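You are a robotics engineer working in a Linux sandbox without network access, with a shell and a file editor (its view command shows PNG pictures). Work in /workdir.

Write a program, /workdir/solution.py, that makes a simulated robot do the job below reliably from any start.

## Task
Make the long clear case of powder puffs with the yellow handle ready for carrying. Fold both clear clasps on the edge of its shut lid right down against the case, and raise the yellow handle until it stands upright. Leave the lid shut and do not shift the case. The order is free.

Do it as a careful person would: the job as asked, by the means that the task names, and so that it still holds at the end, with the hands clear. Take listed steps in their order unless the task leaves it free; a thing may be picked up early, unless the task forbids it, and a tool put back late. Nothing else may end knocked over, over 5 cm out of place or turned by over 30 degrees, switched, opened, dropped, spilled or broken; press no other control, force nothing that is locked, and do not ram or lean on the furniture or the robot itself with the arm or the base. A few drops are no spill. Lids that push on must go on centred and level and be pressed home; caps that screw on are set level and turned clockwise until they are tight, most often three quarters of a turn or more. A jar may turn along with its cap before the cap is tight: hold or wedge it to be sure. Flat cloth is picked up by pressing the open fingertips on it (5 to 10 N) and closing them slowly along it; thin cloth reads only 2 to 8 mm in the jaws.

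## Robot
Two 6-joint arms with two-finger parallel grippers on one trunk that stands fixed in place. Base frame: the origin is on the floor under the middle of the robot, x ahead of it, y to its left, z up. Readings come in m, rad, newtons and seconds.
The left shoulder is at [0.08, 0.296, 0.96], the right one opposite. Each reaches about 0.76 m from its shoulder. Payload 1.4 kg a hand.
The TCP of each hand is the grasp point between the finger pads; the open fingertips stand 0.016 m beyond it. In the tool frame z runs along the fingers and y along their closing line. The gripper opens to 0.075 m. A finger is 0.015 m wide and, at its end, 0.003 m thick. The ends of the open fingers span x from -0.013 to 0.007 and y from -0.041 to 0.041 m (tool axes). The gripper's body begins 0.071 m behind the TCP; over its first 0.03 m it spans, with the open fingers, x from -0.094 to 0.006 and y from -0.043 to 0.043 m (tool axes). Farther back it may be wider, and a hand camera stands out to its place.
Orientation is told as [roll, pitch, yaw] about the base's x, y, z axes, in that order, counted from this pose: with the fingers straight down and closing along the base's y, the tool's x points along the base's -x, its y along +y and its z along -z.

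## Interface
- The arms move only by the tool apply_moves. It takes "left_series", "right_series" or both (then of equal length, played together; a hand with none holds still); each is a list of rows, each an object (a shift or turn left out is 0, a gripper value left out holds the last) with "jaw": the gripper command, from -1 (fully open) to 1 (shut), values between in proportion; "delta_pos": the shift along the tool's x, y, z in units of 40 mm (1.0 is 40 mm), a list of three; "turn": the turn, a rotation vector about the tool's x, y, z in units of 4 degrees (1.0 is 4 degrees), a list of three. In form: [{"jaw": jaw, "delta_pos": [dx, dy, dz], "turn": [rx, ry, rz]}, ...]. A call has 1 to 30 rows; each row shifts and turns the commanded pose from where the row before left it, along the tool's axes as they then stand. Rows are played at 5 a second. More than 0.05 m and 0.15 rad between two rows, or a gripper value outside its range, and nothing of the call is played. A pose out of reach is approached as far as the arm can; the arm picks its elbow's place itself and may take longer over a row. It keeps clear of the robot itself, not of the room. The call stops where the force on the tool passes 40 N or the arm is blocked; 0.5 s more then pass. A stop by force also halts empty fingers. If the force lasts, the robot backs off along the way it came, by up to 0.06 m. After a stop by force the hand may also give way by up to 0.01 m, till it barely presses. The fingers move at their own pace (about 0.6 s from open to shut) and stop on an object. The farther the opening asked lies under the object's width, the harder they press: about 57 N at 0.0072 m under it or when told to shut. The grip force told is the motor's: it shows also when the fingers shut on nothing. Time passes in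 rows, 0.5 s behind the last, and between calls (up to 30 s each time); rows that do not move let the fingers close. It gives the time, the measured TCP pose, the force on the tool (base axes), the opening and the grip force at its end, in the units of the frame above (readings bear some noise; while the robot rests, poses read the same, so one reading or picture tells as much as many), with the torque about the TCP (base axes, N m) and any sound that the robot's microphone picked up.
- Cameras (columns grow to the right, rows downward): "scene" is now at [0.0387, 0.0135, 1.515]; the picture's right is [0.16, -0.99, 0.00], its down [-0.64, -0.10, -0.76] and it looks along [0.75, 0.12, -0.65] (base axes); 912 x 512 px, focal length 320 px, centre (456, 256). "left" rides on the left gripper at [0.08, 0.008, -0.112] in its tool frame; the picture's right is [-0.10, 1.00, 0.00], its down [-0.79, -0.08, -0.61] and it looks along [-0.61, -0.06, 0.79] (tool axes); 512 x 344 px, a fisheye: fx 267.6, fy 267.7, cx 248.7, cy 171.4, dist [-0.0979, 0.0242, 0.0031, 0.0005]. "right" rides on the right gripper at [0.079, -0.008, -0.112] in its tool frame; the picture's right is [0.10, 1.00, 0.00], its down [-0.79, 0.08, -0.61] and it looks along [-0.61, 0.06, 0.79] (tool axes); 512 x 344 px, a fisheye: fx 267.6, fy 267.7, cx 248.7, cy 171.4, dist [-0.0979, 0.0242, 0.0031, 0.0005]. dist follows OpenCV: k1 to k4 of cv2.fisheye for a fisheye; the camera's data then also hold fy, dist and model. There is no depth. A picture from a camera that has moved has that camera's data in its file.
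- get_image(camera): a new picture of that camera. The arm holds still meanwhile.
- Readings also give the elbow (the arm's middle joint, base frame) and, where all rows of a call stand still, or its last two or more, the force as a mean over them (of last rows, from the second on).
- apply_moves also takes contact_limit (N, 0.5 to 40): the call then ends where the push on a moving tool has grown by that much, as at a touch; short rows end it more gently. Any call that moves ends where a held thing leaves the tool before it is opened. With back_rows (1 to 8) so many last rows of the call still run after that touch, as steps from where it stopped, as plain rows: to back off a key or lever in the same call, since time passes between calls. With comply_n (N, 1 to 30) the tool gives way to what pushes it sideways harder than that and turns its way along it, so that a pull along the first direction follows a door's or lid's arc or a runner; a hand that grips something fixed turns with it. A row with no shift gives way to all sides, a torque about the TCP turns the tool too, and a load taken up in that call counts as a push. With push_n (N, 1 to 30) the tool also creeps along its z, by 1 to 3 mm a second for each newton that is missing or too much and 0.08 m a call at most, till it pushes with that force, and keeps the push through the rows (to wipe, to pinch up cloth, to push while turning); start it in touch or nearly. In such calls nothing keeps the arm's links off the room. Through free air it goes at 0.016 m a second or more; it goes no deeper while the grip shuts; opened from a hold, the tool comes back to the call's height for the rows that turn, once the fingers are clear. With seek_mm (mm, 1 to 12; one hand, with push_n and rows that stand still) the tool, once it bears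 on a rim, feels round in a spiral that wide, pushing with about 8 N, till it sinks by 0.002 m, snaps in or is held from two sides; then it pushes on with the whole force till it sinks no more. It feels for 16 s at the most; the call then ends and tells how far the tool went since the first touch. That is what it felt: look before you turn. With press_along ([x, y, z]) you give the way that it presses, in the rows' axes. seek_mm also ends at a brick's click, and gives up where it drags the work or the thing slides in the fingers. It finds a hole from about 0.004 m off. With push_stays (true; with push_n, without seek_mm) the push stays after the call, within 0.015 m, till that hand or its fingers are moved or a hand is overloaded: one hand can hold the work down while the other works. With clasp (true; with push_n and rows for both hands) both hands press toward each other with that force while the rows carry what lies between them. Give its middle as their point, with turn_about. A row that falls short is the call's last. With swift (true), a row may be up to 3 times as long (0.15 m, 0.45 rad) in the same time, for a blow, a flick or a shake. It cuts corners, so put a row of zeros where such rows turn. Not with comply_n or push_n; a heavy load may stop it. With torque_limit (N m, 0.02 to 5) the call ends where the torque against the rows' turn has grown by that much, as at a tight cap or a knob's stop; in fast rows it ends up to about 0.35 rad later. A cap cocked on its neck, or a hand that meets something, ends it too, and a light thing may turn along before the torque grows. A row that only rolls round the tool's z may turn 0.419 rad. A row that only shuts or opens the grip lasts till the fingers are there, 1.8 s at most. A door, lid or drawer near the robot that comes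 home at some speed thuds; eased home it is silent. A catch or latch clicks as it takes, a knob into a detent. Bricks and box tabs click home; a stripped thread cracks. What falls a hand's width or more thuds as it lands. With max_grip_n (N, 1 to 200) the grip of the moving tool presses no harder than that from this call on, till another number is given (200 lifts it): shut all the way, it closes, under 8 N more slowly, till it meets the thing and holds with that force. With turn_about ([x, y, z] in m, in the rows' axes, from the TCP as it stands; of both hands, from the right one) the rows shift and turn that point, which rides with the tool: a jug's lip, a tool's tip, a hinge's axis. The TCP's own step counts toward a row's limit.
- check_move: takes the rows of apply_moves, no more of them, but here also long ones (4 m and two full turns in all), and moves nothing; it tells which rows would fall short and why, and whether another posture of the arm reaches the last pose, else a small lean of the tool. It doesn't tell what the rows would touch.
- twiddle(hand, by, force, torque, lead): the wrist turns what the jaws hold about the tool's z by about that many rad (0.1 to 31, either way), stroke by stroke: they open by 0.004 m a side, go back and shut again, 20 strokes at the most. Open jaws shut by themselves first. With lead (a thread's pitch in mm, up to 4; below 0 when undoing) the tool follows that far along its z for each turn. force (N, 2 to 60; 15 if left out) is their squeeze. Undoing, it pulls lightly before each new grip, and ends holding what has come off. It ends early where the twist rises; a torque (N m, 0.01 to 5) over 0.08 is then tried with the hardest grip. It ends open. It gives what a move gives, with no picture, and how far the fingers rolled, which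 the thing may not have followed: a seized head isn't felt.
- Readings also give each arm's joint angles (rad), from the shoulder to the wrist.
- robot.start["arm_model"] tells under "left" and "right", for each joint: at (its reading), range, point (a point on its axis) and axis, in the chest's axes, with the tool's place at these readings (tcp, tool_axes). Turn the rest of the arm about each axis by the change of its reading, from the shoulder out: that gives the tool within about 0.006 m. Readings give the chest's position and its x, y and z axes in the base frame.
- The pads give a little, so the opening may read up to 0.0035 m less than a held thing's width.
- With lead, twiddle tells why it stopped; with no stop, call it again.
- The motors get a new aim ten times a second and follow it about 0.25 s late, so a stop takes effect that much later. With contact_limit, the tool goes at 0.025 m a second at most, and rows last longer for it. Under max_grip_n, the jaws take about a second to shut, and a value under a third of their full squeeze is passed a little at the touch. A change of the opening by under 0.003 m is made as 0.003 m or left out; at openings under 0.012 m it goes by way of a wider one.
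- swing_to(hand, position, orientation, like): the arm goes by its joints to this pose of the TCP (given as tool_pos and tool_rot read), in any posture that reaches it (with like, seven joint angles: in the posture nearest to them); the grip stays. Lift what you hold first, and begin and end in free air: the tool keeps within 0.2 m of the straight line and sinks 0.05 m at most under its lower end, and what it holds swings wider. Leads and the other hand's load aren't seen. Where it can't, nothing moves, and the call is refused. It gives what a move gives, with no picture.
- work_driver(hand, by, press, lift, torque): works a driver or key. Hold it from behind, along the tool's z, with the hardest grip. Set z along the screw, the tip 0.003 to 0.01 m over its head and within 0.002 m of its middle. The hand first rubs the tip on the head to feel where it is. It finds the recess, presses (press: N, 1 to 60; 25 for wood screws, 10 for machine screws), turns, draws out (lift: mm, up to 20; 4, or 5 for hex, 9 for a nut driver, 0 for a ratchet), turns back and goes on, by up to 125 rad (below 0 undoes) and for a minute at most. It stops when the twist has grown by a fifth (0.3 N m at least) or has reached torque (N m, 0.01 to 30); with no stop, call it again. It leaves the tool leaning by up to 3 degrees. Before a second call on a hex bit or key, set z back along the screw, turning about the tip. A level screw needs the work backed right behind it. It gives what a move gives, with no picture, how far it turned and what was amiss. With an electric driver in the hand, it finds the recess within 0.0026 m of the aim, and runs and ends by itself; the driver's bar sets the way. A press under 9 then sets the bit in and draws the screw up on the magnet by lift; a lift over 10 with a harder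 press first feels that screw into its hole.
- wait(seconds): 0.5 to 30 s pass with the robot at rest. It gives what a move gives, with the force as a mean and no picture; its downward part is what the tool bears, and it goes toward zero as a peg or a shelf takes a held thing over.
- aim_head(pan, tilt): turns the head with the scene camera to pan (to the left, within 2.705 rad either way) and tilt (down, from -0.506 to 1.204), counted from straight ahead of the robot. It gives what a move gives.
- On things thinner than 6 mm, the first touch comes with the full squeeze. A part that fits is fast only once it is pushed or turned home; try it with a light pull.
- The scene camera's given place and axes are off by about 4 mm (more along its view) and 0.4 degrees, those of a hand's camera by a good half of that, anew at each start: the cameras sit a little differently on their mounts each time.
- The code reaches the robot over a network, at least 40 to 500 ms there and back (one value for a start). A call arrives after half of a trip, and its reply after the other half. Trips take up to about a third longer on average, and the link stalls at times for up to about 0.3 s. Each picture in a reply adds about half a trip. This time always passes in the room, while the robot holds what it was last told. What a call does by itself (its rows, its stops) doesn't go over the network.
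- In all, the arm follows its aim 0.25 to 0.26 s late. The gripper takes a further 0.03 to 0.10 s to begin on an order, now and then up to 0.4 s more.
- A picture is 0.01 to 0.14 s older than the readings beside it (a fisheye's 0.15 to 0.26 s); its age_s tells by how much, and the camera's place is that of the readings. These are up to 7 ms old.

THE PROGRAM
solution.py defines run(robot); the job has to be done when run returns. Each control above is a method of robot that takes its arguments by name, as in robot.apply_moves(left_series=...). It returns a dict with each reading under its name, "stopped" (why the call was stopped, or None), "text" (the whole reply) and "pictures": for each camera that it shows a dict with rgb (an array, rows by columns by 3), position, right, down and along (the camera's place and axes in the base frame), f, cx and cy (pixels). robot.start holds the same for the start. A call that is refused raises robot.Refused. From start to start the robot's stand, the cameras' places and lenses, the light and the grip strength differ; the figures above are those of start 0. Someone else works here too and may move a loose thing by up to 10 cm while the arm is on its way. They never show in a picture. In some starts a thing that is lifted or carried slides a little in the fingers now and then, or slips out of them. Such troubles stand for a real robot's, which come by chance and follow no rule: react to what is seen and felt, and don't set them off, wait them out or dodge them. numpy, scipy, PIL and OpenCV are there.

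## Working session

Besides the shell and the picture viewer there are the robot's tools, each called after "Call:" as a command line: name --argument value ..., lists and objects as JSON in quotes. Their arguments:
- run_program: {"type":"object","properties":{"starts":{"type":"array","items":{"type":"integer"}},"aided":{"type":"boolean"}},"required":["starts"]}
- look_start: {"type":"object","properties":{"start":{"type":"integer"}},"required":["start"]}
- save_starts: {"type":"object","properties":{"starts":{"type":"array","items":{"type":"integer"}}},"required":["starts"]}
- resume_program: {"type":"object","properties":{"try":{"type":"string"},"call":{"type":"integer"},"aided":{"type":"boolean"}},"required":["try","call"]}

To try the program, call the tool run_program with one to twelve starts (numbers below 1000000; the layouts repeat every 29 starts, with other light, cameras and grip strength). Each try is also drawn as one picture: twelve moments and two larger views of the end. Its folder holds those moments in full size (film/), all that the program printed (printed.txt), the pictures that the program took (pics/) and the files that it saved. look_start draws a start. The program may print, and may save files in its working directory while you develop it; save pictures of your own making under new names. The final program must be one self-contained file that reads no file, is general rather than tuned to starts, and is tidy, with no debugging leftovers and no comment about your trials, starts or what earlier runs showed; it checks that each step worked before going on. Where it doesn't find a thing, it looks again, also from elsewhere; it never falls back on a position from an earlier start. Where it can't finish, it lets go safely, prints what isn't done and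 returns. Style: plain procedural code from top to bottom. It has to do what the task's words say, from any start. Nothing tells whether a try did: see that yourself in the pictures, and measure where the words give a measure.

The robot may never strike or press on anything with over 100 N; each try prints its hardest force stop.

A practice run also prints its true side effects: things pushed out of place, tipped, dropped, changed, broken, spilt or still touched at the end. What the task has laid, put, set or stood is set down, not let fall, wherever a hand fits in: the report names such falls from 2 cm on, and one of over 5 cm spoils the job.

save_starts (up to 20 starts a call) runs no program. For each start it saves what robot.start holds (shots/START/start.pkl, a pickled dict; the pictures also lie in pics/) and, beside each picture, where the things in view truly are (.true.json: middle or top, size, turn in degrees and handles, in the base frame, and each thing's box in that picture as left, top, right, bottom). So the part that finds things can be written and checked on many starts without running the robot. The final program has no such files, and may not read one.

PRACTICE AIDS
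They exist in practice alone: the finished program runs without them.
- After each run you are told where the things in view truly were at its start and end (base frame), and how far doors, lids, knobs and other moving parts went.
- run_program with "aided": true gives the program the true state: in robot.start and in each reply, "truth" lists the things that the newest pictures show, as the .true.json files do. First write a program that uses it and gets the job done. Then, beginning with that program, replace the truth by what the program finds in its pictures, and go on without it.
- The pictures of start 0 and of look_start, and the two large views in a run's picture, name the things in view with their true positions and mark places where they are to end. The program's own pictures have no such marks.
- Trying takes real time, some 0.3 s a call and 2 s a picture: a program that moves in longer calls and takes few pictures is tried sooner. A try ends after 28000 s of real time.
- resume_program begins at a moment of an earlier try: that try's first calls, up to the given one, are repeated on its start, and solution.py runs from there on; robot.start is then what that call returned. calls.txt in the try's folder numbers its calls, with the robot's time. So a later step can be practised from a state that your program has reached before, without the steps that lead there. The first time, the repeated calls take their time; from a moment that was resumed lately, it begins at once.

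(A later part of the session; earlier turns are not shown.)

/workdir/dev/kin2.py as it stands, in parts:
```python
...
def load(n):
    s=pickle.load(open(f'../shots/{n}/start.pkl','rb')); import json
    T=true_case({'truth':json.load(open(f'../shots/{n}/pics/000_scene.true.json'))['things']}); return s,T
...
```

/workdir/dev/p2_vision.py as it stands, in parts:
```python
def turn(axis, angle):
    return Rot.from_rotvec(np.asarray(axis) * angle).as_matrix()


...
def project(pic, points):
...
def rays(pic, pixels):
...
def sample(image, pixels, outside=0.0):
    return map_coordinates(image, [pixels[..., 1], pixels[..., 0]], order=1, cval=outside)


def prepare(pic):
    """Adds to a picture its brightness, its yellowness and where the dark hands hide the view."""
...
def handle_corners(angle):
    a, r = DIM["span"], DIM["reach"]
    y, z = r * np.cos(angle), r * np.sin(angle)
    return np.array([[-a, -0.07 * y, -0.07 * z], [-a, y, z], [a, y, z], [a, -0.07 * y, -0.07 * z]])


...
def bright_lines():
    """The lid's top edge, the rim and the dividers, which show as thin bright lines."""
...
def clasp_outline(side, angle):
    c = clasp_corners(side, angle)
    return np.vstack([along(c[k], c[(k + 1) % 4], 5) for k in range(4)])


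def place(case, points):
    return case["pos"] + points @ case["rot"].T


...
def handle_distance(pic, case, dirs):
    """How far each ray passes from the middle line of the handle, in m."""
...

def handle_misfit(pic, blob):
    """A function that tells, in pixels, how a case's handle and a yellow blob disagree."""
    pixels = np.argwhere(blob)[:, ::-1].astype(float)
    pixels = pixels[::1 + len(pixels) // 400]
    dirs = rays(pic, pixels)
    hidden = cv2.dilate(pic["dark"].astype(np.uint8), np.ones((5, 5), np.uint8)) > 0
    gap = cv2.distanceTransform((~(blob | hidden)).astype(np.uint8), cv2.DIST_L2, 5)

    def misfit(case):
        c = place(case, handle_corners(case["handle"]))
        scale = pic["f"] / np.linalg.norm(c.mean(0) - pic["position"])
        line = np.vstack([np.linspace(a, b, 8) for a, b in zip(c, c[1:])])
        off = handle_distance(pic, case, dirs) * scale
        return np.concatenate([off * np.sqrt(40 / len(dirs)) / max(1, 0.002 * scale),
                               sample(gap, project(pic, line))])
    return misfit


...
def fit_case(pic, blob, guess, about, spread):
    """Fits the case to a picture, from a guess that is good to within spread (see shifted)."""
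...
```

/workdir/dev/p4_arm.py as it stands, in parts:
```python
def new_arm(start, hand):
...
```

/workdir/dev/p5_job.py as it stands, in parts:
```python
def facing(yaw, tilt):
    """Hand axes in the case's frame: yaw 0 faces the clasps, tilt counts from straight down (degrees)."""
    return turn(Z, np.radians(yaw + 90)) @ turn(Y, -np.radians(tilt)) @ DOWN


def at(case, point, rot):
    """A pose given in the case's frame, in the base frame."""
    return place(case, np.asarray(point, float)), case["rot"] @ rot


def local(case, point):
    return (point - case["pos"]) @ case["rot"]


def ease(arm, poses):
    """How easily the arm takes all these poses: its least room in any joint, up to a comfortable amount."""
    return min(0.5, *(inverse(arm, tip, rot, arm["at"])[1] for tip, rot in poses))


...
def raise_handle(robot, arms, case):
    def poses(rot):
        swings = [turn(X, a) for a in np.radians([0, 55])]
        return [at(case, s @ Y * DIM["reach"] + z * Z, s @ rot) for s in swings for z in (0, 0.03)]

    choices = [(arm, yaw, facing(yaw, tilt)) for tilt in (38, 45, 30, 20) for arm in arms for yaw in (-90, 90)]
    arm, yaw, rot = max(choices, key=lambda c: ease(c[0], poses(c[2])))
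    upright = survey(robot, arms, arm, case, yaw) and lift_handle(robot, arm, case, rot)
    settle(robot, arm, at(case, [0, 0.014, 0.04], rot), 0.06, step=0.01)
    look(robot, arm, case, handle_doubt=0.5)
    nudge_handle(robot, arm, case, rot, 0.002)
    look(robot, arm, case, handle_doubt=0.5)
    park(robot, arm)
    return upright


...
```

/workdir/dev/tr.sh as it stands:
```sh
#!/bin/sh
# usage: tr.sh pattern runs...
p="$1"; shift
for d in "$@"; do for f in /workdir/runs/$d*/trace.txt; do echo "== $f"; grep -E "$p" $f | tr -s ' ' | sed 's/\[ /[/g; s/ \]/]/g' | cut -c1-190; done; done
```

```bash
cd /workdir/dev && ./tr.sh "trace|press|grip|pinch_c<shut_cl tip .* off|FAIL" 020 | cut -d' ' -f2-
```

```text
/workdir/runs/020_start1/trace.txt
9 t 16 r move<trace tip [-83.5 -34.7 -10.9] off [-1. -1.6 0.1] F [-1. -4. 0.] gap 67.9 G0 | case [0. 0. 0.] 0.0 H -0 C [20.1 74.8] L -0
10 t 19 r move<trace tip [-81.9 -34.8 -23.7] off [0.6 1.4 4.3] F [-2. -4. 2.] gap 67.9 G0 | case [-0.7 0.7 0.] 0.0 H -0 C [20.1 74.8] L -0
11 t 22 r press<pinch_c tip [-84.4 -44.4 -37.] off [-1.9 -8.2 -9.] F [-1. -2. 22.] gap 68.9 G4 | case [-0.7 0.7 0.] 0.0 H -0 C [20.1 74.8] L -0
12 t 28 r grip<pinch_c tip [-84.5 -43.3 -37.2] off [-2. -7.1 -9.3] F [-0. -4. 21.] gap 66.5 G17 | case [-0.7 0.7 0.] 0.0 H -0 C [19.5 74.8] L -0
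13 t 29 r grip<pinch_c tip [-84.4 -43.2 -37.7] off [-1.9 -7.1 -9.7] F [-2. -5. 21.] gap 66.1 G27 | case [0. 1.4 0.] 0.0 H -0 C [19.4 74.8] L -0
14 t 30 r grip<pinch_c tip [-84.3 -41.4 -35.2] off [-1.8 -5.3 -7.2] F [-0. -3. 21.] gap 64.8 G30 | case [0. 1.4 0.] 0.0 H -0 C [9.3 74.8] L -0
15 t 31 r grip<pinch_c tip [-84.3 -41.3 -35.2] off [-1.8 -5.1 -7.2] F [1. -2. 21.] gap 64.8 G30 | case [0. 1.4 0.] 0.0 H -0 C [9.3 74.8] L -0
16 t 32 r grip<pinch_c tip [-84.7 -40.8 -35.2] off [-2.2 -4.6 -7.2] F [0. -3. 20.] gap 64.0 G42 | case [0. 1.4 0.] 0.0 H -0 C [7.5 74.8] L -0
17 t 33 r grip<pinch_c tip [-84.6 -40.6 -35.2] off [-2.1 -4.4 -7.2] F [1. -3. 21.] gap 64.0 G42 | case [0. 1.4 0.] 0.0 H -0 C [7.6 74.8] L -0
18 t 34 r grip<pinch_c tip [-84.1 -37.4 -34.1] off [-1.5 -1.2 -6.1] F [0. -4. 21.] gap 61.6 G42 | case [0. 5.7 2.] 0.0 H -0 C [-0. 74.8] L -0 heard: click
19 t 36 r pinch_c<shut_cl tip [-84.5 -38. -33.8] off [-2. -1.8 -5.9] F [1. -1. 20.] gap 61.2 G40 | case [0. 2.8 0.] 0.0 H -0 C [-0. 74.8] L -0
20 t 37 r grip<pinch_c tip [-84.3 -38.4 -34.5] off [-1.8 -2.2 -6.5] F [1. -3. 20.] gap 61.6 G14 | case [0. 2.8 0.] 0.0 H -0 C [-0. 74.8] L -0
21 t 40 r press<pinch_c tip [-82.1 -31.7 -26.] off [0.4 4.5 2.] F [0. -2. 6.] gap 61.6 G13 | case [0. 2.8 0.] 0.0 H -0 C [-0. 74.8] L -0
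22 t 41 r grip<pinch_c tip [-81.3 -31.6 -26.3] off [1.2 4.5 1.6] F [-1. -0. 5.] gap 64.0 G2 | case [0. 2.8 0.] 0.0 H -0 C [-0. 74.8] L -0
23 t 44 r press<pinch_c tip [-82.5 -30.2 -24.3] off [0. 6. 3.7] F [0. -2. 1.] gap 63.7 G0 | case [0. 2.8 0.] 0.0 H -0 C [-0. 74.8] L -0
24 t 46 r grip<pinch_c tip [-82. -30.2 -24.3] off [0.5 6. 3.7] F [-0. -0. 1.] gap 67.9 G0 | case [0. 2.8 0.] 0.0 H -0 C [-0. 74.8] L -0
30 t 55 r move<trace tip [68.3 -34. -9.9] off [-1.2 -0.9 1.1] F [-3. -6. 2.] gap 67.9 G0 | case [0. 2.8 0.] 0.0 H -0 C [-0. 20.1] L -0
31 t 58 r move<trace tip [70.8 -34.7 -22.5] off [1.3 1.5 5.5] F [-3. -5. 2.] gap 67.9 G0 | case [0. 2.8 0.] 0.0 H -0 C [-0. 20.] L -0
32 t 61 r press<pinch_c tip [67.9 -41.5 -32.7] off [-1.5 -5.4 -4.8] F [-1. -3. 23.] gap 68.6 G5 | case [0. 2.8 0.] 0.0 H -0 C [-0. 20.] L -0
33 t 66 r grip<pinch_c tip [68.1 -39.8 -32.2] off [-1.4 -3.6 -4.2] F [0. -3. 22.] gap 64.8 G17 | case [0. 2.8 0.] 0.4 H -0 C [-0. 18.6] L -0
34 t 68 r grip<pinch_c tip [68. -38.8 -32.] off [-1.5 -2.6 -4.] F [0. -4. 22.] gap 63.3 G27 | case [0. 2.8 0.] 0.4 H -0 C [-0. 10.] L -0
35 t 69 r grip<pinch_c tip [68.2 -38.8 -32.] off [-1.3 -2.6 -4.] F [-0. -3. 22.] gap 63.0 G32 | case [0. 2.8 0.] 0.4 H -0 C [-0. 9.3] L -0
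36 t 70 r grip<pinch_c tip [68.2 -38.6 -32.] off [-1.3 -2.5 -4.] F [-1. -4. 23.] gap 63.0 G32 | case [0. 2.8 0.] 0.4 H -0 C [-0. 9.3] L -0
37 t 71 r grip<pinch_c tip [68. -37.9 -31.6] off [-1.5 -1.7 -3.7] F [1. -2. 22.] gap 62.6 G43 | case [0.7 3.5 0.] 0.4 H -0 C [-0. 8.] L -0
38 t 72 r grip<pinch_c tip [68.1 -37.7 -31.7] off [-1.4 -1.5 -3.8] F [2. -3. 21.] gap 62.6 G42 | case [0.7 3.5 0.] 0.4 H -0 C [-0. 8.] L -0
39 t 73 r grip<pinch_c tip [68.1 -37.4 -31.7] off [-1.4 -1.3 -3.8] F [1. -3. 21.] gap 62.6 G42 | case [0.7 3.5 0.] 0.4 H -0 C [-0. 7.9] L -0
40 t 74 r grip<pinch_c tip [68.7 -37.3 -32.] off [-0.8 -1.1 -4.1] F [-1. -5. 22.] gap 62.6 G42 | case [0. 4.2 0.] 0.4 H -0 C [-0. 7.6] L -0
41 t 76 r pinch_c<shut_cl tip [69.8 -36. -32.6] off [0.3 0.1 -4.6] F [1. -0. 22.] gap 60.9 G32 | case [0. 4.2 0.] 0.4 H -0 C [-0. -0.] L -0 heard: click
42 t 78 r grip<pinch_c tip [69.6 -35.9 -32.6] off [0.1 0.3 -4.6] F [1. -2. 21.] gap 61.2 G13 | case [0. 4.2 0.] 0.4 H -0 C [-0. -0.] L -0
43 t 80 r press<pinch_c tip [72.5 -30.5 -25.1] off [3. 5.7 2.9] F [-1. -3. 7.] gap 61.2 G12 | case [0. 4.2 0.] 0.4 H -0 C [-0. -0.] L -0
44 t 82 r grip<pinch_c tip [73. -30.8 -25.5] off [3.5 5.4 2.5] F [0. -0. 6.] gap 63.7 G2 | case [0.7 3.5 0.] 0.4 H -0 C [-0. -0.] L -0
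45 t 85 r press<pinch_c tip [73.4 -29.9 -22.8] off [3.9 6.3 5.1] F [-1. -1. 1.] gap 63.3 G0 | case [0.7 3.5 0.] 0.4 H -0 C [-0. -0.] L -0
46 t 86 r grip<pinch_c tip [73.3 -30.1 -22.9] off [3.8 6.1 5.] F [0. -0. 1.] gap 68.3 G0 | case [0.7 3.5 0.] 0.4 H -0 C [-0. -0.] L -0
/workdir/runs/020_start2/trace.txt
8 t 14 r move<trace tip [-82.4 -33.8 -11.4] off [0.1 -0.6 -0.5] F [-0. -5. 1.] gap 68.0 G0 | case [0. 0. 0.] 0.0 H -0 C [17.1 74.8] L -0
9 t 17 r move<trace tip [-82.8 -36.2 -27.7] off [-0.3 -0.1 0.3] F [-0. -4. 1.] gap 68.0 G0 | case [0. 0. 0.] 0.0 H -0 C [11.2 74.8] L -0
10 t 21 r press<pinch_c tip [-83.7 -44.8 -39.7] off [-1.2 -8.6 -11.7] F [-0. -0. 22.] gap 68.9 G5 | case [0. 0. 0.] 0.0 H -0 C [11.2 74.8] L -0
11 t 27 r grip<pinch_c tip [-83.2 -43.2 -39.2] off [-0.7 -7. -11.2] F [-1. -3. 22.] gap 65.1 G16 | case [0. 0. 0.] 0.0 H -0 C [10.8 74.8] L -0
12 t 28 r grip<pinch_c tip [-83.2 -43. -39.5] off [-0.7 -6.8 -11.5] F [-2. -5. 22.] gap 64.7 G30 | case [0. 0. 0.] 0.0 H -0 C [9.6 74.8] L -0
13 t 29 r grip<pinch_c tip [-83.2 -43. -39.5] off [-0.7 -6.8 -11.5] F [-1. -4. 21.] gap 64.7 G31 | case [0. 0. 0.] 0.0 H -0 C [9.5 74.8] L -0
14 t 30 r grip<pinch_c tip [-83.2 -43. -39.5] off [-0.7 -6.8 -11.5] F [-1. -4. 22.] gap 64.7 G31 | case [0. 0. 0.] 0.0 H -0 C [9.5 74.8] L -0
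15 t 31 r grip<pinch_c tip [-83.3 -42.4 -39.3] off [-0.8 -6.2 -11.3] F [-2. -4. 21.] gap 64.5 G42 | case [0. 0. 0.] 0.0 H -0 C [8.1 74.8] L -0
16 t 32 r grip<pinch_c tip [-83.4 -42.3 -39.3] off [-0.9 -6.1 -11.3] F [-2. -4. 21.] gap 64.5 G41 | case [0. 0. 0.] 0.0 H -0 C [8.3 74.8] L -0
17 t 33 r grip<pinch_c tip [-83. -38.8 -38.] off [-0.5 -2.6 -10.] F [-1. -1. 21.] gap 62.4 G43 | case [0. 2.8 1.] 0.0 H -0 C [-0. 74.8] L -0 heard: click
18 t 35 r pinch_c<shut_cl tip [-82.3 -40.8 -39.6] off [0.2 -4.7 -11.6] F [-1. -2. 20.] gap 61.7 G39 | case [0. 1.4 0.] 0.0 H -0 C [-0. 74.8] L -0
19 t 36 r grip<pinch_c tip [-82.2 -40.9 -39.5] off [0.3 -4.8 -11.5] F [-2. -3. 21.] gap 61.9 G12 | case [0. 1.4 0.] 0.0 H -0 C [-0. 74.8] L -0
20 t 39 r press<pinch_c tip [-80.7 -33.8 -30.1] off [1.8 2.4 -2.2] F [-1. -3. 5.] gap 61.9 G12 | case [0. 1.4 0.] 0.0 H -0 C [-0. 74.8] L 0
21 t 40 r grip<pinch_c tip [-80.3 -34.1 -30.4] off [2.2 2.1 -2.4] F [-0. -0. 5.] gap 64.5 G1 | case [0. 1.4 0.] 0.0 H -0 C [-0. 74.8] L -0
22 t 43 r press<pinch_c tip [-82.3 -33.4 -27.4] off [0.2 2.8 0.6] F [0. 0. 1.] gap 64.3 G0 | case [0. 1.4 0.] 0.0 H -0 C [-0. 74.8] L -0
23 t 44 r grip<pinch_c tip [-82.5 -33.5 -27.5] off [-0. 2.7 0.5] F [-1. -3. 1.] gap 68.3 G0 | case [0. 1.4 0.] 0.0 H -0 C [-0. 74.8] L -0
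29 t 53 r move<trace tip [68.2 -33.3 -11.3] off [-1.3 -0.2 -0.3] F [-3. -6. 0.] gap 68.3 G0 | case [0. 1.4 0.] 0.0 H -0 C [-0. 15.1] L -0
30 t 56 r move<trace tip [69.8 -35.2 -26.1] off [0.4 1. 1.9] F [-2. -6. 2.] gap 68.3 G0 | case [0. 1.4 0.] 0.0 H -0 C [-0. 15.] L -0
31 t 59 r press<pinch_c tip [70.1 -42.3 -39.1] off [0.6 -6.2 -11.1] F [-0. 0. 22.] gap 69.1 G5 | case [0. 1.4 0.] 0.0 H -0 C [-0. 14.6] L -0
32 t 65 r grip<pinch_c tip [70. -40.9 -38.8] off [0.5 -4.8 -10.8] F [-2. -1. 22.] gap 66.1 G16 | case [0. 1.4 0.] 0.0 H -0 C [-0. 10.4] L -0
33 t 66 r grip<pinch_c tip [69.8 -40.7 -38.9] off [0.3 -4.5 -10.9] F [-2. -3. 21.] gap 65.7 G30 | case [0. 1.4 0.] 0.0 H -0 C [-0. 9.8] L -0
34 t 67 r grip<pinch_c tip [69.9 -40.6 -38.9] off [0.4 -4.4 -10.9] F [-3. -3. 21.] gap 65.7 G31 | case [0. 1.4 0.] 0.0 H -0 C [-0. 9.7] L -0
35 t 68 r grip<pinch_c tip [69.9 -40.5 -38.9] off [0.4 -4.4 -10.9] F [-3. -3. 22.] gap 65.7 G31 | case [0. 1.4 0.] 0.0 H -0 C [-0. 9.7] L -0
36 t 69 r grip<pinch_c tip [70.4 -39.1 -38.5] off [0.9 -2.9 -10.5] F [-1. 1. 20.] gap 64.7 G36 | case [0. 2.8 1.] 0.4 H -0 C [-0. 4.6] L -0
37 t 70 r grip<pinch_c tip [70.9 -37.9 -38.] off [1.4 -1.7 -10.] F [-1. -1. 21.] gap 63.4 G49 | case [0.7 3.5 1.] 0.4 H -0 C [-0. -0.] L -0 heard: click
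38 t 72 r pinch_c<shut_cl tip [71.2 -39.5 -38.8] off [1.8 -3.3 -10.8] F [-1. 0. 21.] gap 62.4 G43 | case [0.7 2.1 0.] 0.4 H -0 C [-0. -0.] L -0
39 t 73 r grip<pinch_c tip [71.5 -39.7 -38.9] off [2. -3.6 -10.9] F [-2. -2. 22.] gap 62.8 G13 | case [0. 2.8 0.] 0.4 H -0 C [-0. -0.] L -0
40 t 76 r press<pinch_c tip [72.4 -33.5 -29.4] off [2.9 2.6 -1.4] F [-1. -0. 6.] gap 62.6 G13 | case [0. 2.8 0.] 0.4 H -0 C [-0. -0.] L -0
41 t 77 r grip<pinch_c tip [73. -33.6 -29.9] off [3.5 2.6 -1.9] F [1. 3. 6.] gap 65.1 G2 | case [0. 2.8 0.] 0.4 H -0 C [-0. -0.] L -0
42 t 80 r press<pinch_c tip [72.5 -32.2 -26.5] off [3. 3.9 1.5] F [1. 1. 1.] gap 64.9 G0 | case [0. 2.8 0.] 0.4 H -0 C [-0. -0.] L -0
43 t 81 r grip<pinch_c tip [72.2 -32.5 -26.6] off [2.7 3.6 1.4] F [-0. -1. 1.] gap 67.8 G0 | case [0. 2.8 0.] 0.4 H -0 C [-0. -0.] L -0
/workdir/runs/020_start3/trace.txt
8 t 16 r move<trace tip [-82.9 -33.7 -12.6] off [-0.4 -0.6 -1.6] F [-1. -8. 1.] gap 68.0 G1 | case [0. 0. 0.] 0.0 H -0 C [16.8 74.8] L -0
9 t 19 r move<trace tip [-83. -35.6 -25.9] off [-0.5 0.6 2.1] F [0. -7. 2.] gap 68.0 G0 | case [0. 0. 0.] 0.0 H -0 C [16.8 74.8] L -0
10 t 24 r press<pinch_c tip [-85.2 -43.9 -40.5] off [-2.7 -7.7 -12.5] F [-1. 4. 22.] gap 68.8 G6 | case [0. 0. 0.] 0.0 H -0 C [16.8 74.8] L -0
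11 t 30 r grip<pinch_c tip [-84.5 -43. -40.3] off [-2. -6.8 -12.3] F [-2. -3. 21.] gap 66.2 G17 | case [0. 0. 0.] 0.0 H -0 C [16.8 74.8] L -0
12 t 31 r grip<pinch_c tip [-84.8 -42.8 -40.4] off [-2.3 -6.7 -12.4] F [-2. -3. 21.] gap 65.9 G28 | case [0. 0. 0.] 0.0 H -0 C [16.6 74.8] L -0
13 t 32 r grip<pinch_c tip [-85.5 -41.2 -39.9] off [-3. -5. -11.9] F [-2. -2. 21.] gap 64.8 G32 | case [0. 1.4 1.] 0.0 H -0 C [10.5 74.8] L -0
14 t 33 r grip<pinch_c tip [-85.4 -41.1 -39.9] off [-2.9 -4.9 -11.9] F [-0. -2. 21.] gap 64.8 G33 | case [0. 1.4 1.] 0.0 H -0 C [10.5 74.8] L -0
15 t 34 r grip<pinch_c tip [-85.4 -40.9 -39.9] off [-2.9 -4.8 -11.9] F [-1. -1. 21.] gap 64.8 G33 | case [0. 1.4 1.] 0.0 H -0 C [10.5 74.8] L -0
16 t 35 r grip<pinch_c tip [-85.6 -40. -39.5] off [-3.1 -3.8 -11.5] F [-1. 1. 21.] gap 64.4 G44 | case [-0.7 2.1 1.] 0.0 H -0 C [8.3 74.8] L -0
17 t 36 r grip<pinch_c tip [-85.5 -39.9 -39.5] off [-3. -3.8 -11.5] F [-1. -2. 20.] gap 64.4 G44 | case [-0.7 2.1 1.] 0.0 H -0 C [8.4 74.8] L -0
18 t 38 r grip<pinch_c tip [-85.6 -36.4 -38.1] off [-3.1 -0.3 -10.1] F [-1. 2. 21.] gap 61.9 G45 | case [-0.7 4.9 2.] 0.0 H -0 C [-0. 74.8] L -0 heard: click
19 t 40 r pinch_c<shut_cl tip [-85.9 -38.6 -39.5] off [-3.4 -2.5 -11.5] F [-2. 2. 19.] gap 61.9 G45 | case [0. 2.8 1.] 0.0 H -0 C [-0. 74.8] L -0
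20 t 41 r grip<pinch_c tip [-85.5 -39.6 -40.3] off [-3. -3.5 -12.3] F [-2. 3. 19.] gap 62.6 G15 | case [-0.7 2.1 0.] 0.0 H -0 C [-0. 74.8] L -0
21 t 44 r press<pinch_c tip [-82.8 -32.8 -28.] off [-0.3 3.4 -0.1] F [0. -2. 5.] gap 62.3 G14 | case [-0.7 2.1 1.] 0.0 H -0 C [-0. 74.8] L 0
22 t 45 r grip<pinch_c tip [-82.5 -32.9 -28.8] off [-0. 3.2 -0.8] F [-1. 1. 5.] gap 65.2 G2 | case [0. 1.4 0.] 0.0 H -0 C [-0. 74.8] L -0
23 t 48 r press<pinch_c tip [-83.3 -32.5 -25.4] off [-0.8 3.7 2.6] F [0. -0. 0.] gap 64.4 G0 | case [0. 1.4 0.] 0.0 H -0 C [-0. 74.8] L -0
24 t 49 r grip<pinch_c tip [-83.1 -32.5 -25.4] off [-0.6 3.7 2.6] F [0. 0. 0.] gap 67.7 G0 | case [0. 1.4 0.] 0.0 H -0 C [-0. 74.8] L -0
30 t 59 r move<trace tip [68.6 -34.4 -10.8] off [-0.9 -1.2 0.2] F [-1. -6. 2.] gap 67.7 G0 | case [0. 1.4 0.] 0.4 H -0 C [-0. 18.8] L -0
31 t 62 r move<trace tip [69.9 -33.8 -24.3] off [0.4 2.4 3.7] F [-2. -8. 1.] gap 67.7 G0 | case [0. 1.4 0.] 0.4 H -0 C [-0. 11.1] L -0
32 t 67 r press<pinch_c tip [68.9 -41.8 -40.9] off [-0.6 -5.6 -12.9] F [-2. -1. 21.] gap 68.8 G5 | case [-0.7 2.1 0.] 0.4 H -0 C [-0. 11.1] L -0
33 t 73 r grip<pinch_c tip [68.6 -40.8 -40.7] off [-0.9 -4.6 -12.7] F [-1. 0. 21.] gap 67.0 G17 | case [-0.7 2.1 0.] 0.4 H -0 C [-0. 10.7] L -0
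34 t 74 r grip<pinch_c tip [68.5 -40.7 -40.6] off [-1. -4.5 -12.6] F [-0. 1. 22.] gap 66.6 G28 | case [-0.7 2.1 0.] 0.4 H -0 C [-0. 10.3] L -0
35 t 75 r grip<pinch_c tip [68.6 -40.3 -40.7] off [-0.9 -4.1 -12.7] F [-1. -1. 21.] gap 66.2 G33 | case [-0.7 2.1 0.] 0.4 H -0 C [-0. 9.4] L -0
36 t 76 r grip<pinch_c tip [68.7 -40.2 -40.7] off [-0.8 -4. -12.7] F [-1. -1. 21.] gap 66.2 G34 | case [-0.7 2.1 0.] 0.4 H -0 C [-0. 9.3] L -0
37 t 77 r grip<pinch_c tip [68.7 -40.1 -40.7] off [-0.8 -3.9 -12.7] F [-1. -0. 21.] gap 66.2 G33 | case [0. 2.8 0.] 0.4 H -0 C [-0. 9.2] L -0
38 t 79 r grip<pinch_c tip [69.4 -37.1 -39.4] off [-0.1 -0.9 -11.5] F [-1. -0. 21.] gap 64.1 G43 | case [0. 4.2 1.] 0.4 H -0 C [-0. -0.] L -0 heard: click
39 t 81 r pinch_c<shut_cl tip [69.2 -39.2 -41.5] off [-0.3 -3.1 -13.6] F [2. 4. 20.] gap 63.7 G42 | case [0. 2.8 0.] 0.8 H -0 C [-0. -0.] L -0
40 t 82 r grip<pinch_c tip [69.4 -39.5 -41.5] off [-0.1 -3.3 -13.5] F [0. 5. 21.] gap 64.1 G13 | case [0. 2.8 0.] 0.8 H -0 C [-0. -0.] L -0
41 t 85 r press<pinch_c tip [69.9 -33.9 -29.4] off [0.4 2.3 -1.4] F [-2. -5. 6.] gap 64.1 G13 | case [0. 2.8 0.] 0.8 H -0 C [-0. -0.] L 0
42 t 86 r grip<pinch_c tip [70.2 -34.6 -29.6] off [0.7 1.6 -1.6] F [-1. -3. 6.] gap 66.6 G2 | case [0. 2.8 0.] 0.4 H -0 C [-0. -0.] L -0
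43 t 89 r press<pinch_c tip [70.5 -32.7 -25.8] off [1. 3.5 2.2] F [0. 1. -1.] gap 66.2 G0 | case [0. 2.8 0.] 0.4 H -0 C [-0. -0.] L -0
44 t 90 r grip<pinch_c tip [70.4 -32.8 -25.7] off [0.9 3.4 2.3] F [-1. -2. 2.] gap 69.1 G0 | case [0. 2.8 0.] 0.4 H -0 C [-0. -0.] L -0
```

```bash
cd /workdir/dev && cat > lk.py <<'E'
import pickle, glob, sys, numpy as np, cv2
for f in sorted(glob.glob('/workdir/dev/p[1-8]_*.py')): exec(open(f).read())
np.set_printoptions(precision=1, suppress=True, linewidth=200)
def looks(run):
    out = []
    for f in sorted(glob.glob('/workdir/runs/%s*/looks.pkl' % run)):
        for L in pickle.load(open(f, 'rb'))['looks']:
            L['run'] = f.split('/')[-2]; out.append(L)
    return out
def overlay(pic, case, zoom=2, lines=True, gain=True):
    im = pic['rgb'].astype(np.float32)
    if gain: im = np.clip(im*230/np.percentile(im, 99), 0, 255)
    im = cv2.resize(im.astype(np.uint8), None, fx=zoom, fy=zoom, interpolation=cv2.INTER_CUBIC)
    pic = dict(pic, position=np.asarray(pic['position'], float))
    def dots(P, col):
        for p in project(pic, place(case, P)):
            cv2.circle(im, tuple(int(x) for x in np.rint((p+0.5)*zoom-0.5)), 1, col, -1)
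    if lines and case is not None:
        dots(bright_lines()[:, :3], (255, 0, 0))
        for s, a in zip((-1, 1), case['clasps']): dots(clasp_outline(s, a)[:, :3], (0, 0, 255))
        c = handle_corners(case['handle']); dots(np.vstack([np.linspace(a, b, 10) for a, b in zip(c, c[1:])]), (0, 160, 0))
    return im
def save(ims, name, cols=2):
    while len(ims) % cols: ims.append(np.zeros_like(ims[0]))
    cv2.imwrite('/workdir/dev/'+name, np.vstack([np.hstack(ims[i:i+cols]) for i in range(0, len(ims), cols)])[..., ::-1])
E
python3 - <<'E'
import sys; sys.path.insert(0,'/workdir/dev')
from lk import *
L=looks('018'); D={l['n']:l for l in L}
M={l['n']:l for l in looks('019_start1')}
save([overlay(D[n]['pic'],D[n]['after'],zoom=1.8) for n in (20,37,41)]+[overlay(M[23]['pic'],M[23]['after'],zoom=1.8)],'o1.png')
E
```

```text
(no output)
```

View /workdir/dev/o1.png

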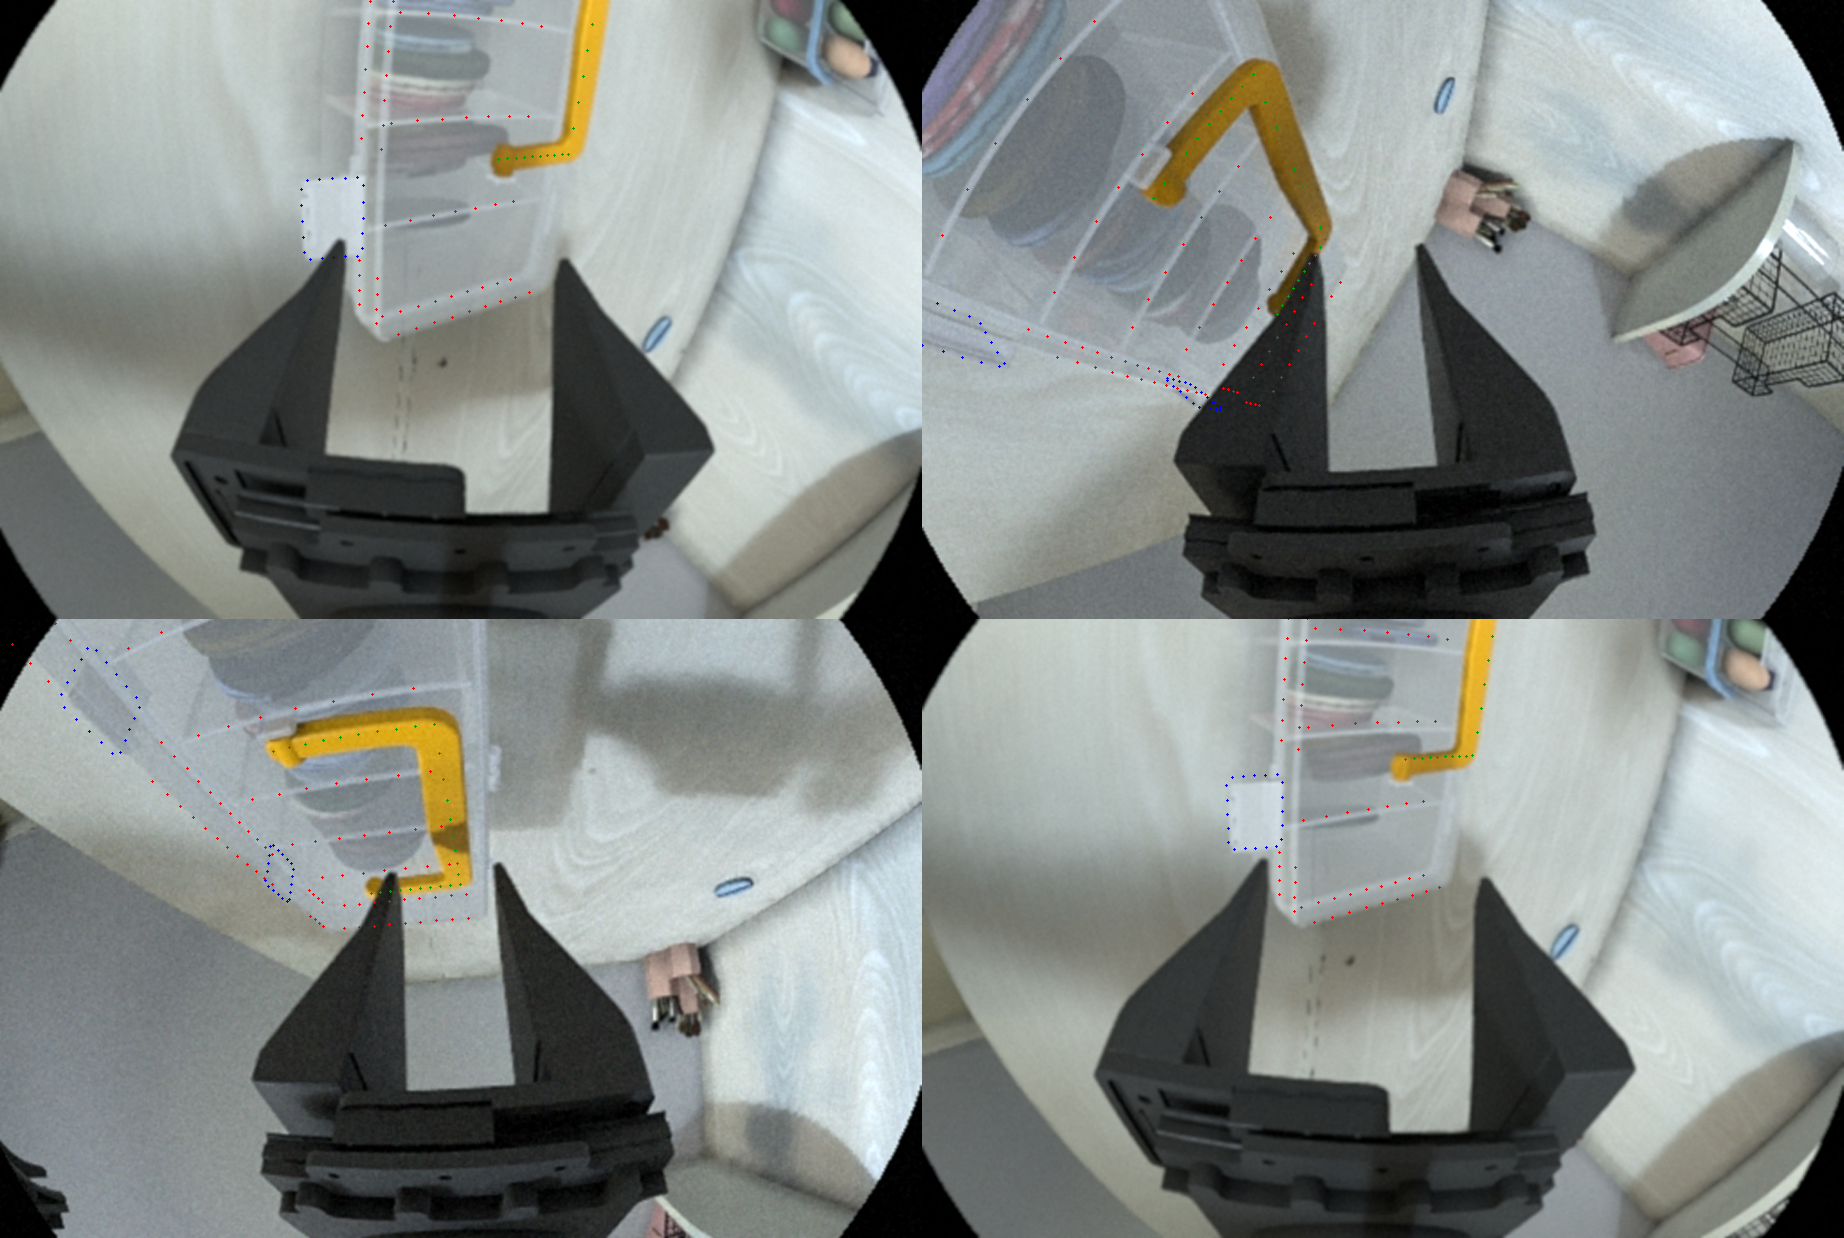

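```bash
cd /workdir/dev && python3 - <<'E'
import sys,time; sys.path.insert(0,'/workdir/dev')
from lk import *
M={l['n']:l for l in looks('019_start1')}
l=M[23]; pic=prepare(l['pic']); case=l['before']
blob = pic["mask"].copy()
blob[blob] = handle_distance(pic, case, rays(pic, np.argwhere(blob)[:, ::-1].astype(float))) < 0.06
print(blob.sum(), pic['mask'].sum())
t=time.time()
f=fit_case(pic,blob,case,l['tip'],np.array([.008]*3+[.025]*3+[.01])); print(time.time()-t)
print(f['support'],f['misfit'],(f['pos']-case['pos'])@case['rot']*1000,np.degrees(Rot.from_matrix(case['rot'].T@f['rot']).as_rotvec()))
im=overlay(l['pic'],f,zoom=2); m=cv2.resize((blob*255).astype(np.uint8),None,fx=2,fy=2)
save([im,np.dstack([m]*3)],'o1.png')
E
```

```text
1455 1455
0.13850903511047363
21.599936922825826 0.4919926406570475 [  1.7 -10.1   6.2] [-1.5  3.2 -0.9]
```

View /workdir/dev/o1.png

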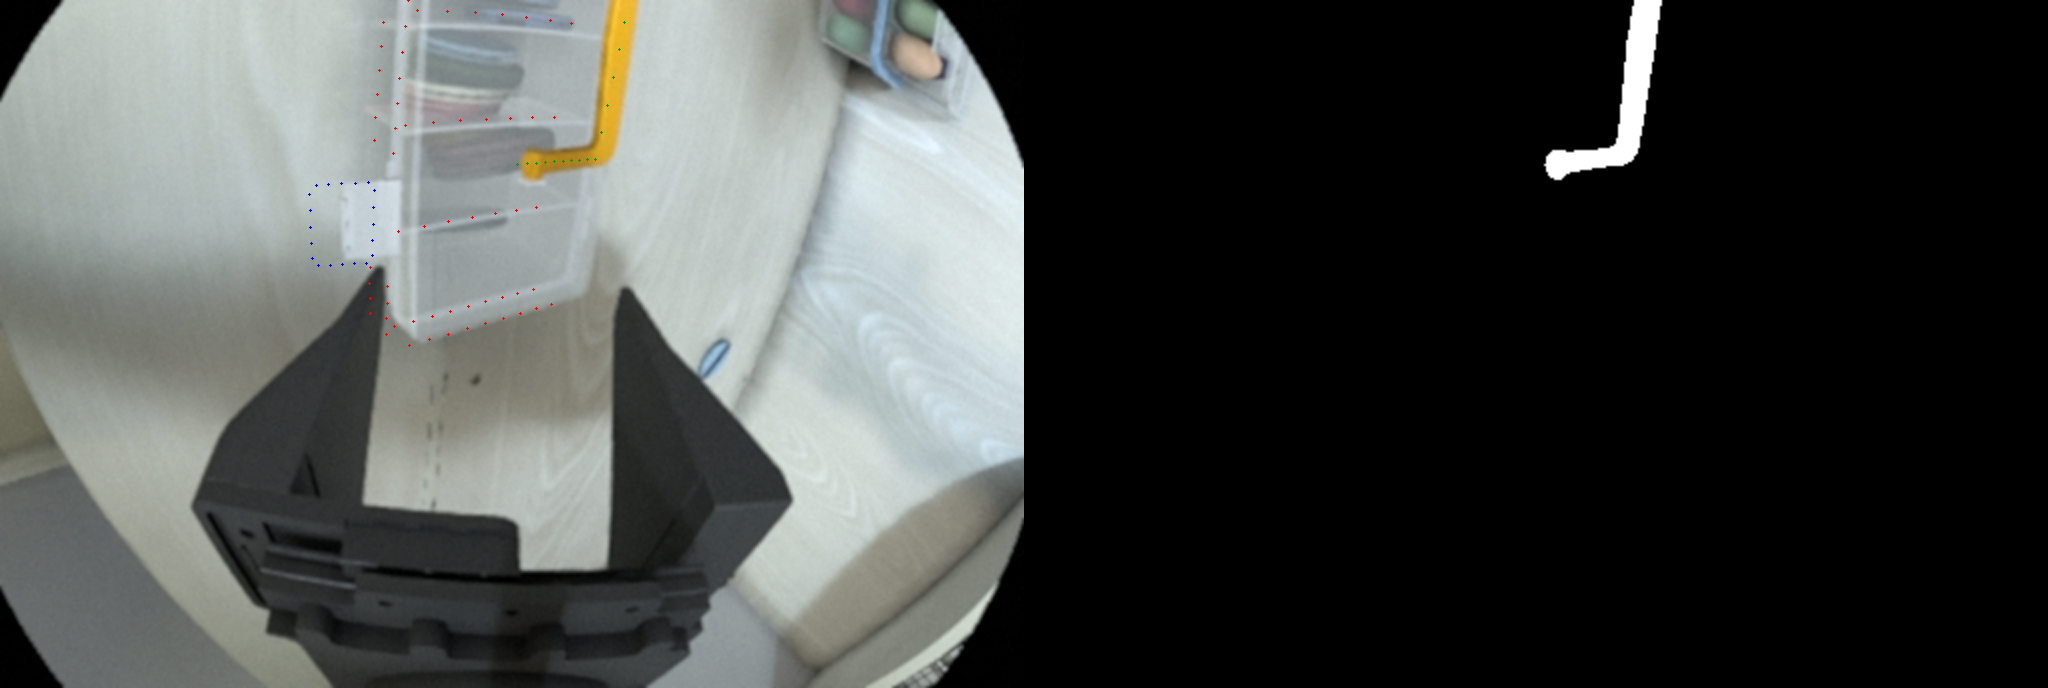

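```bash
cd /workdir/dev && python3 - <<'E'
s=open('p2_vision.py').read()
s=s.replace('''def handle_misfit(pic, blob):
    """A function that tells, in pixels, how a case's handle and a yellow blob disagree."""''','''def handle_misfit(pic, blob, guess):
    """A function that tells, in pixels, how the handle of a case near the guess and a yellow blob disagree."""''')
s=s.replace('''    gap = cv2.distanceTransform((~(blob | hidden)).astype(np.uint8), cv2.DIST_L2, 5)
''','''    gap = cv2.distanceTransform((~(blob | hidden)).astype(np.uint8), cv2.DIST_L2, 5)
    thickness = max(1, 0.002 * pic["f"] / np.linalg.norm(guess["pos"] - pic["position"]))
''')
s=s.replace('''        scale = pic["f"] / np.linalg.norm(c.mean(0) - pic["position"])
        line = np.vstack([np.linspace(a, b, 8) for a, b in zip(c, c[1:])])
        off = handle_distance(pic, case, dirs) * scale
        return np.concatenate([off * np.sqrt(40 / len(dirs)) / max(1, 0.002 * scale),
                               sample(gap, project(pic, line))])''','''        line = np.vstack([np.linspace(a, b, 8) for a, b in zip(c, c[1:])])
        off = handle_distance(pic, case, dirs) * pic["f"] / np.linalg.norm(c.mean(0) - pic["position"])
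        return np.r_[off * np.sqrt(40 / len(dirs)) / thickness, sample(gap, project(pic, line))]''')
s=s.replace("handle_misfit(pic, blob)\n","handle_misfit(pic, blob, guess)\n")
open('p2_vision.py','w').write(s)
E
python3 - <<'E'
import sys,time; sys.path.insert(0,'/workdir/dev')
from lk import *
for l in looks('019_start1')+looks('018'):
    pic=prepare(l['pic']); case=l['before']
    blob = pic["mask"].copy()
    blob[blob] = handle_distance(pic, case, rays(pic, np.argwhere(blob)[:, ::-1].astype(float))) < 0.06
    far=l['kw'].get('far'); sp=np.array([0.02] * 3 + [0.07] * 3 if far else [0.008] * 3 + [0.025] * 3)
    f=fit_case(pic,blob,case,l['tip'],np.r_[sp,l['kw'].get('handle_doubt',.01)]); a=l['after']
    print(l['n'],l['who'],'%.0f %.0f %.2f'%(a['support'],f['support'],f['misfit']),(local(f,l['tip'])-local(a,l['tip']))*1000,np.degrees(Rot.from_matrix(a['rot'].T@f['rot']).as_rotvec()))
st=pickle.load(open('/workdir/shots/1/start.pkl','rb'))
arms=[new_arm(st,h) for h in ('left','right')]
lay=dict(A=(.552,.127,45),B=(.516,.021,45),C=(.552,.057,45),D=(.481,.057,45),E=(.38,-.4,0),Afar=(.62,.2,45),Bnear=(.45,-.05,45),Cfar=(.65,.05,45))
for k,(x,y,a) in lay.items():
    case=dict(pos=np.array([x,y,.829]),rot=turn(Z,np.radians(a-90)))
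    for side in (-1,1):
        row=[]
        for arm in arms[::-1]:
            for roll in (1,-1):
                r=[]
                for lean in (-20,-10,0,10,20,30):
                    rot=facing(0,32)@turn(Z,roll*np.pi/2)@turn(Y,-np.radians(lean))
                    r.append('%4.2f'%max(-.09,ease(arm,[at(case,[side*.076,-.035,z],rot) for z in (-.025,.045)])))
                row.append(arm['name'][0]+'%+d '%roll+' '.join(r).replace('0.','.'))
        print(k,side,' | '.join(row))
print(arms[1]['range'])
E
```

```text
3 survey 63 78 0.40 [ 1.2 -4.4 -0.5] [-0.8 -0.9  0.5]
5 pinch_c<shut_cl 76 76 0.42 [-0.1 -0.   0.1] [0. 0. 0.]
7 pinch_c<shut_cl 59 59 0.38 [-0.  -0.   0.1] [ 0. -0. -0.]
23 pinch_c<shut_cl 59 49 0.45 [-6.4 -4.2  9.3] [-0.6 -0.3  0. ]
25 survey<shut_cl 81 81 0.32 [ 0.  -0.1  0. ] [-0. -0. -0.]
27 pinch_c<shut_cl 43 43 0.47 [ 0.1 -0.1  0.1] [-0.  -0.1 -0. ]
29 pinch_c<shut_cl 47 48 0.46 [ 0.  -0.   0.2] [ 0.1 -0.1  0. ]
44  44 45 0.44 [ 0.1 -0.1  0.1] [-0.  -0.1 -0. ]
3 survey 78 78 0.40 [ 0. -0.  0.] [ 0. -0. -0.]
5 pinch_c<shut_cl 72 72 0.42 [-0.1 -0.   0.1] [0. 0. 0.]
7 pinch_c<shut_cl 59 59 0.38 [-0.  -0.   0.1] [-0. -0. -0.]
18 pinch_c<shut_cl 46 46 0.46 [ 0.1 -0.1  0.1] [-0.  -0.1 -0. ]
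20 pinch_c<shut_cl 46 46 0.46 [ 0.  -0.1  0.1] [-0.  -0.1 -0. ]
30  45 45 0.45 [ 0.1 -0.1  0.1] [-0.  -0.1 -0. ]
33 survey<raise_h 56 57 0.45 [ 1.8  2.8 -2.3] [0.7 0.4 0.7]
35 lift_ha<raise_h 40 40 0.49 [-0.1 -0.   0.1] [-0. -0. -0.]
37 lift_ha<raise_h 40 41 0.46 [ 0.2  0.2 -0.2] [ 0.3 -0.   0.3]
39 lift_ha<raise_h 35 35 0.48 [-0.4  0.   0.4] [-0.2 -0.  -0. ]
41 lift_ha<raise_h 35 34 0.47 [-1.6  0.1  1.5] [-0.5 -0.1  0.2]
47 raise_h 36 35 0.40 [-1.6  0.8  1.4] [-0.  -0.2  0.1]
50 raise_h 32 33 0.29 [-1.8  0.   1.7] [-0.5 -0.3  0.2]
A -1 r+1 .50 .50 .50 .47 .41 .33 | r-1 .50 .50 .50 .50 .50 .45 | l+1 -.04 .19 .50 .50 .50 .50 | l-1 -.09 -.09 -.09 -.09 -.09 -.09
A 1 r+1 -.02 -.00 .50 .50 .50 .50 | r-1 .47 .42 .37 .31 .24 -.00 | l+1 -.09 -.09 -.06 -.03 .50 .50 | l-1 -.09 -.09 -.09 -.09 -.09 -.09
B -1 r+1 .50 .50 .50 .50 .50 .42 | r-1 .50 .50 .50 .48 .41 .32 | l+1 -.09 -.04 .20 .50 .50 .50 | l-1 -.09 -.09 -.09 -.09 -.09 -.09
B 1 r+1 .50 .50 .50 .50 .50 .50 | r-1 .36 .31 .25 .17 .07 -.01 | l+1 -.09 -.09 -.09 -.06 -.03 .50 | l-1 -.09 -.09 -.09 -.09 -.09 -.09
C -1 r+1 .50 .50 .50 .50 .49 .43 | r-1 .50 .50 .50 .48 .42 .34 | l+1 -.07 -.02 .29 .50 .50 .50 | l-1 -.09 -.09 -.09 -.09 -.09 -.09
C 1 r+1 -.01 .50 .50 .50 .50 .50 | r-1 .37 .33 .27 .20 .11 -.00 | l+1 -.09 -.09 -.09 -.06 -.03 .50 | l-1 -.09 -.09 -.09 -.09 -.09 -.09
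D -1 r+1 .50 .50 .50 .46 .38 .29 | r-1 .50 .50 .50 .50 .50 .45 | l+1 -.07 .08 .41 .50 .50 .50 | l-1 -.09 -.09 -.09 -.09 -.09 -.09
D 1 r+1 .50 .50 .50 .50 .50 .50 | r-1 .46 .41 .34 .27 .18 .06 | l+1 -.09 -.08 -.06 -.03 .50 .50 | l-1 -.09 -.09 -.09 -.09 -.09 -.09
E -1 r+1 .50 .38 .29 .24 .23 .26 | r-1 .37 .29 .24 .23 .27 .08 | l+1 -.09 -.09 -.09 -.09 -.06 -.03 | l-1 -.09 -.09 -.09 -.09 -.09 -.09
E 1 r+1 .50 .50 .50 .50 .43 .33 | r-1 .21 .10 -.01 -.04 -.07 -.09 | l+1 -.09 -.09 -.09 -.09 -.09 -.09 | l-1 -.09 -.09 -.09 -.09 -.09 -.09
Afar -1 r+1 -.06 -.05 -.05 -.05 -.05 -.06 | r-1 -.07 -.06 -.05 -.05 -.05 -.05 | l+1 -.03 .21 .50 .50 .50 .50 | l-1 -.06 -.08 -.09 -.09 -.09 -.09
Afar 1 r+1 -.09 -.08 -.07 -.06 -.05 -.05 | r-1 -.06 -.05 -.05 -.05 -.06 -.07 | l+1 -.09 -.09 -.07 -.04 -.00 .50 | l-1 -.09 -.09 -.09 -.09 -.09 -.09
Bnear -1 r+1 .50 .50 .50 .50 .50 .41 | r-1 .50 .50 .50 .47 .38 .26 | l+1 -.09 -.08 -.05 .37 .50 .50 | l-1 -.09 -.09 -.09 -.09 -.09 -.09
Bnear 1 r+1 .50 .50 .50 .50 .50 .50 | r-1 .32 .25 .17 .07 -.01 -.05 | l+1 -.09 -.09 -.09 -.08 -.04 -.00 | l-1 -.09 -.09 -.09 -.09 -.09 -.09
Cfar -1 r+1 -.03 -.01 .49 .50 .50 .50 | r-1 .50 .47 .42 .36 .30 -.00 | l+1 -.09 -.07 -.04 -.00 .50 .50 | l-1 -.09 -.09 -.09 -.09 -.09 -.09
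Cfar 1 r+1 -.08 -.06 -.04 -.03 -.01 -.00 | r-1 .28 -.00 -.01 -.02 -.04 -.05 | l+1 -.09 -.09 -.09 -.09 -.09 -.05 | l-1 -.09 -.09 -.09 -.09 -.09 -.09
[[-2.6  3. ]
 [-1.5  2.1]
 [ 0.   3.1]
 [-1.5  1.5]
 [ 0.   3.1]
 [-2.1  2.1]]
```

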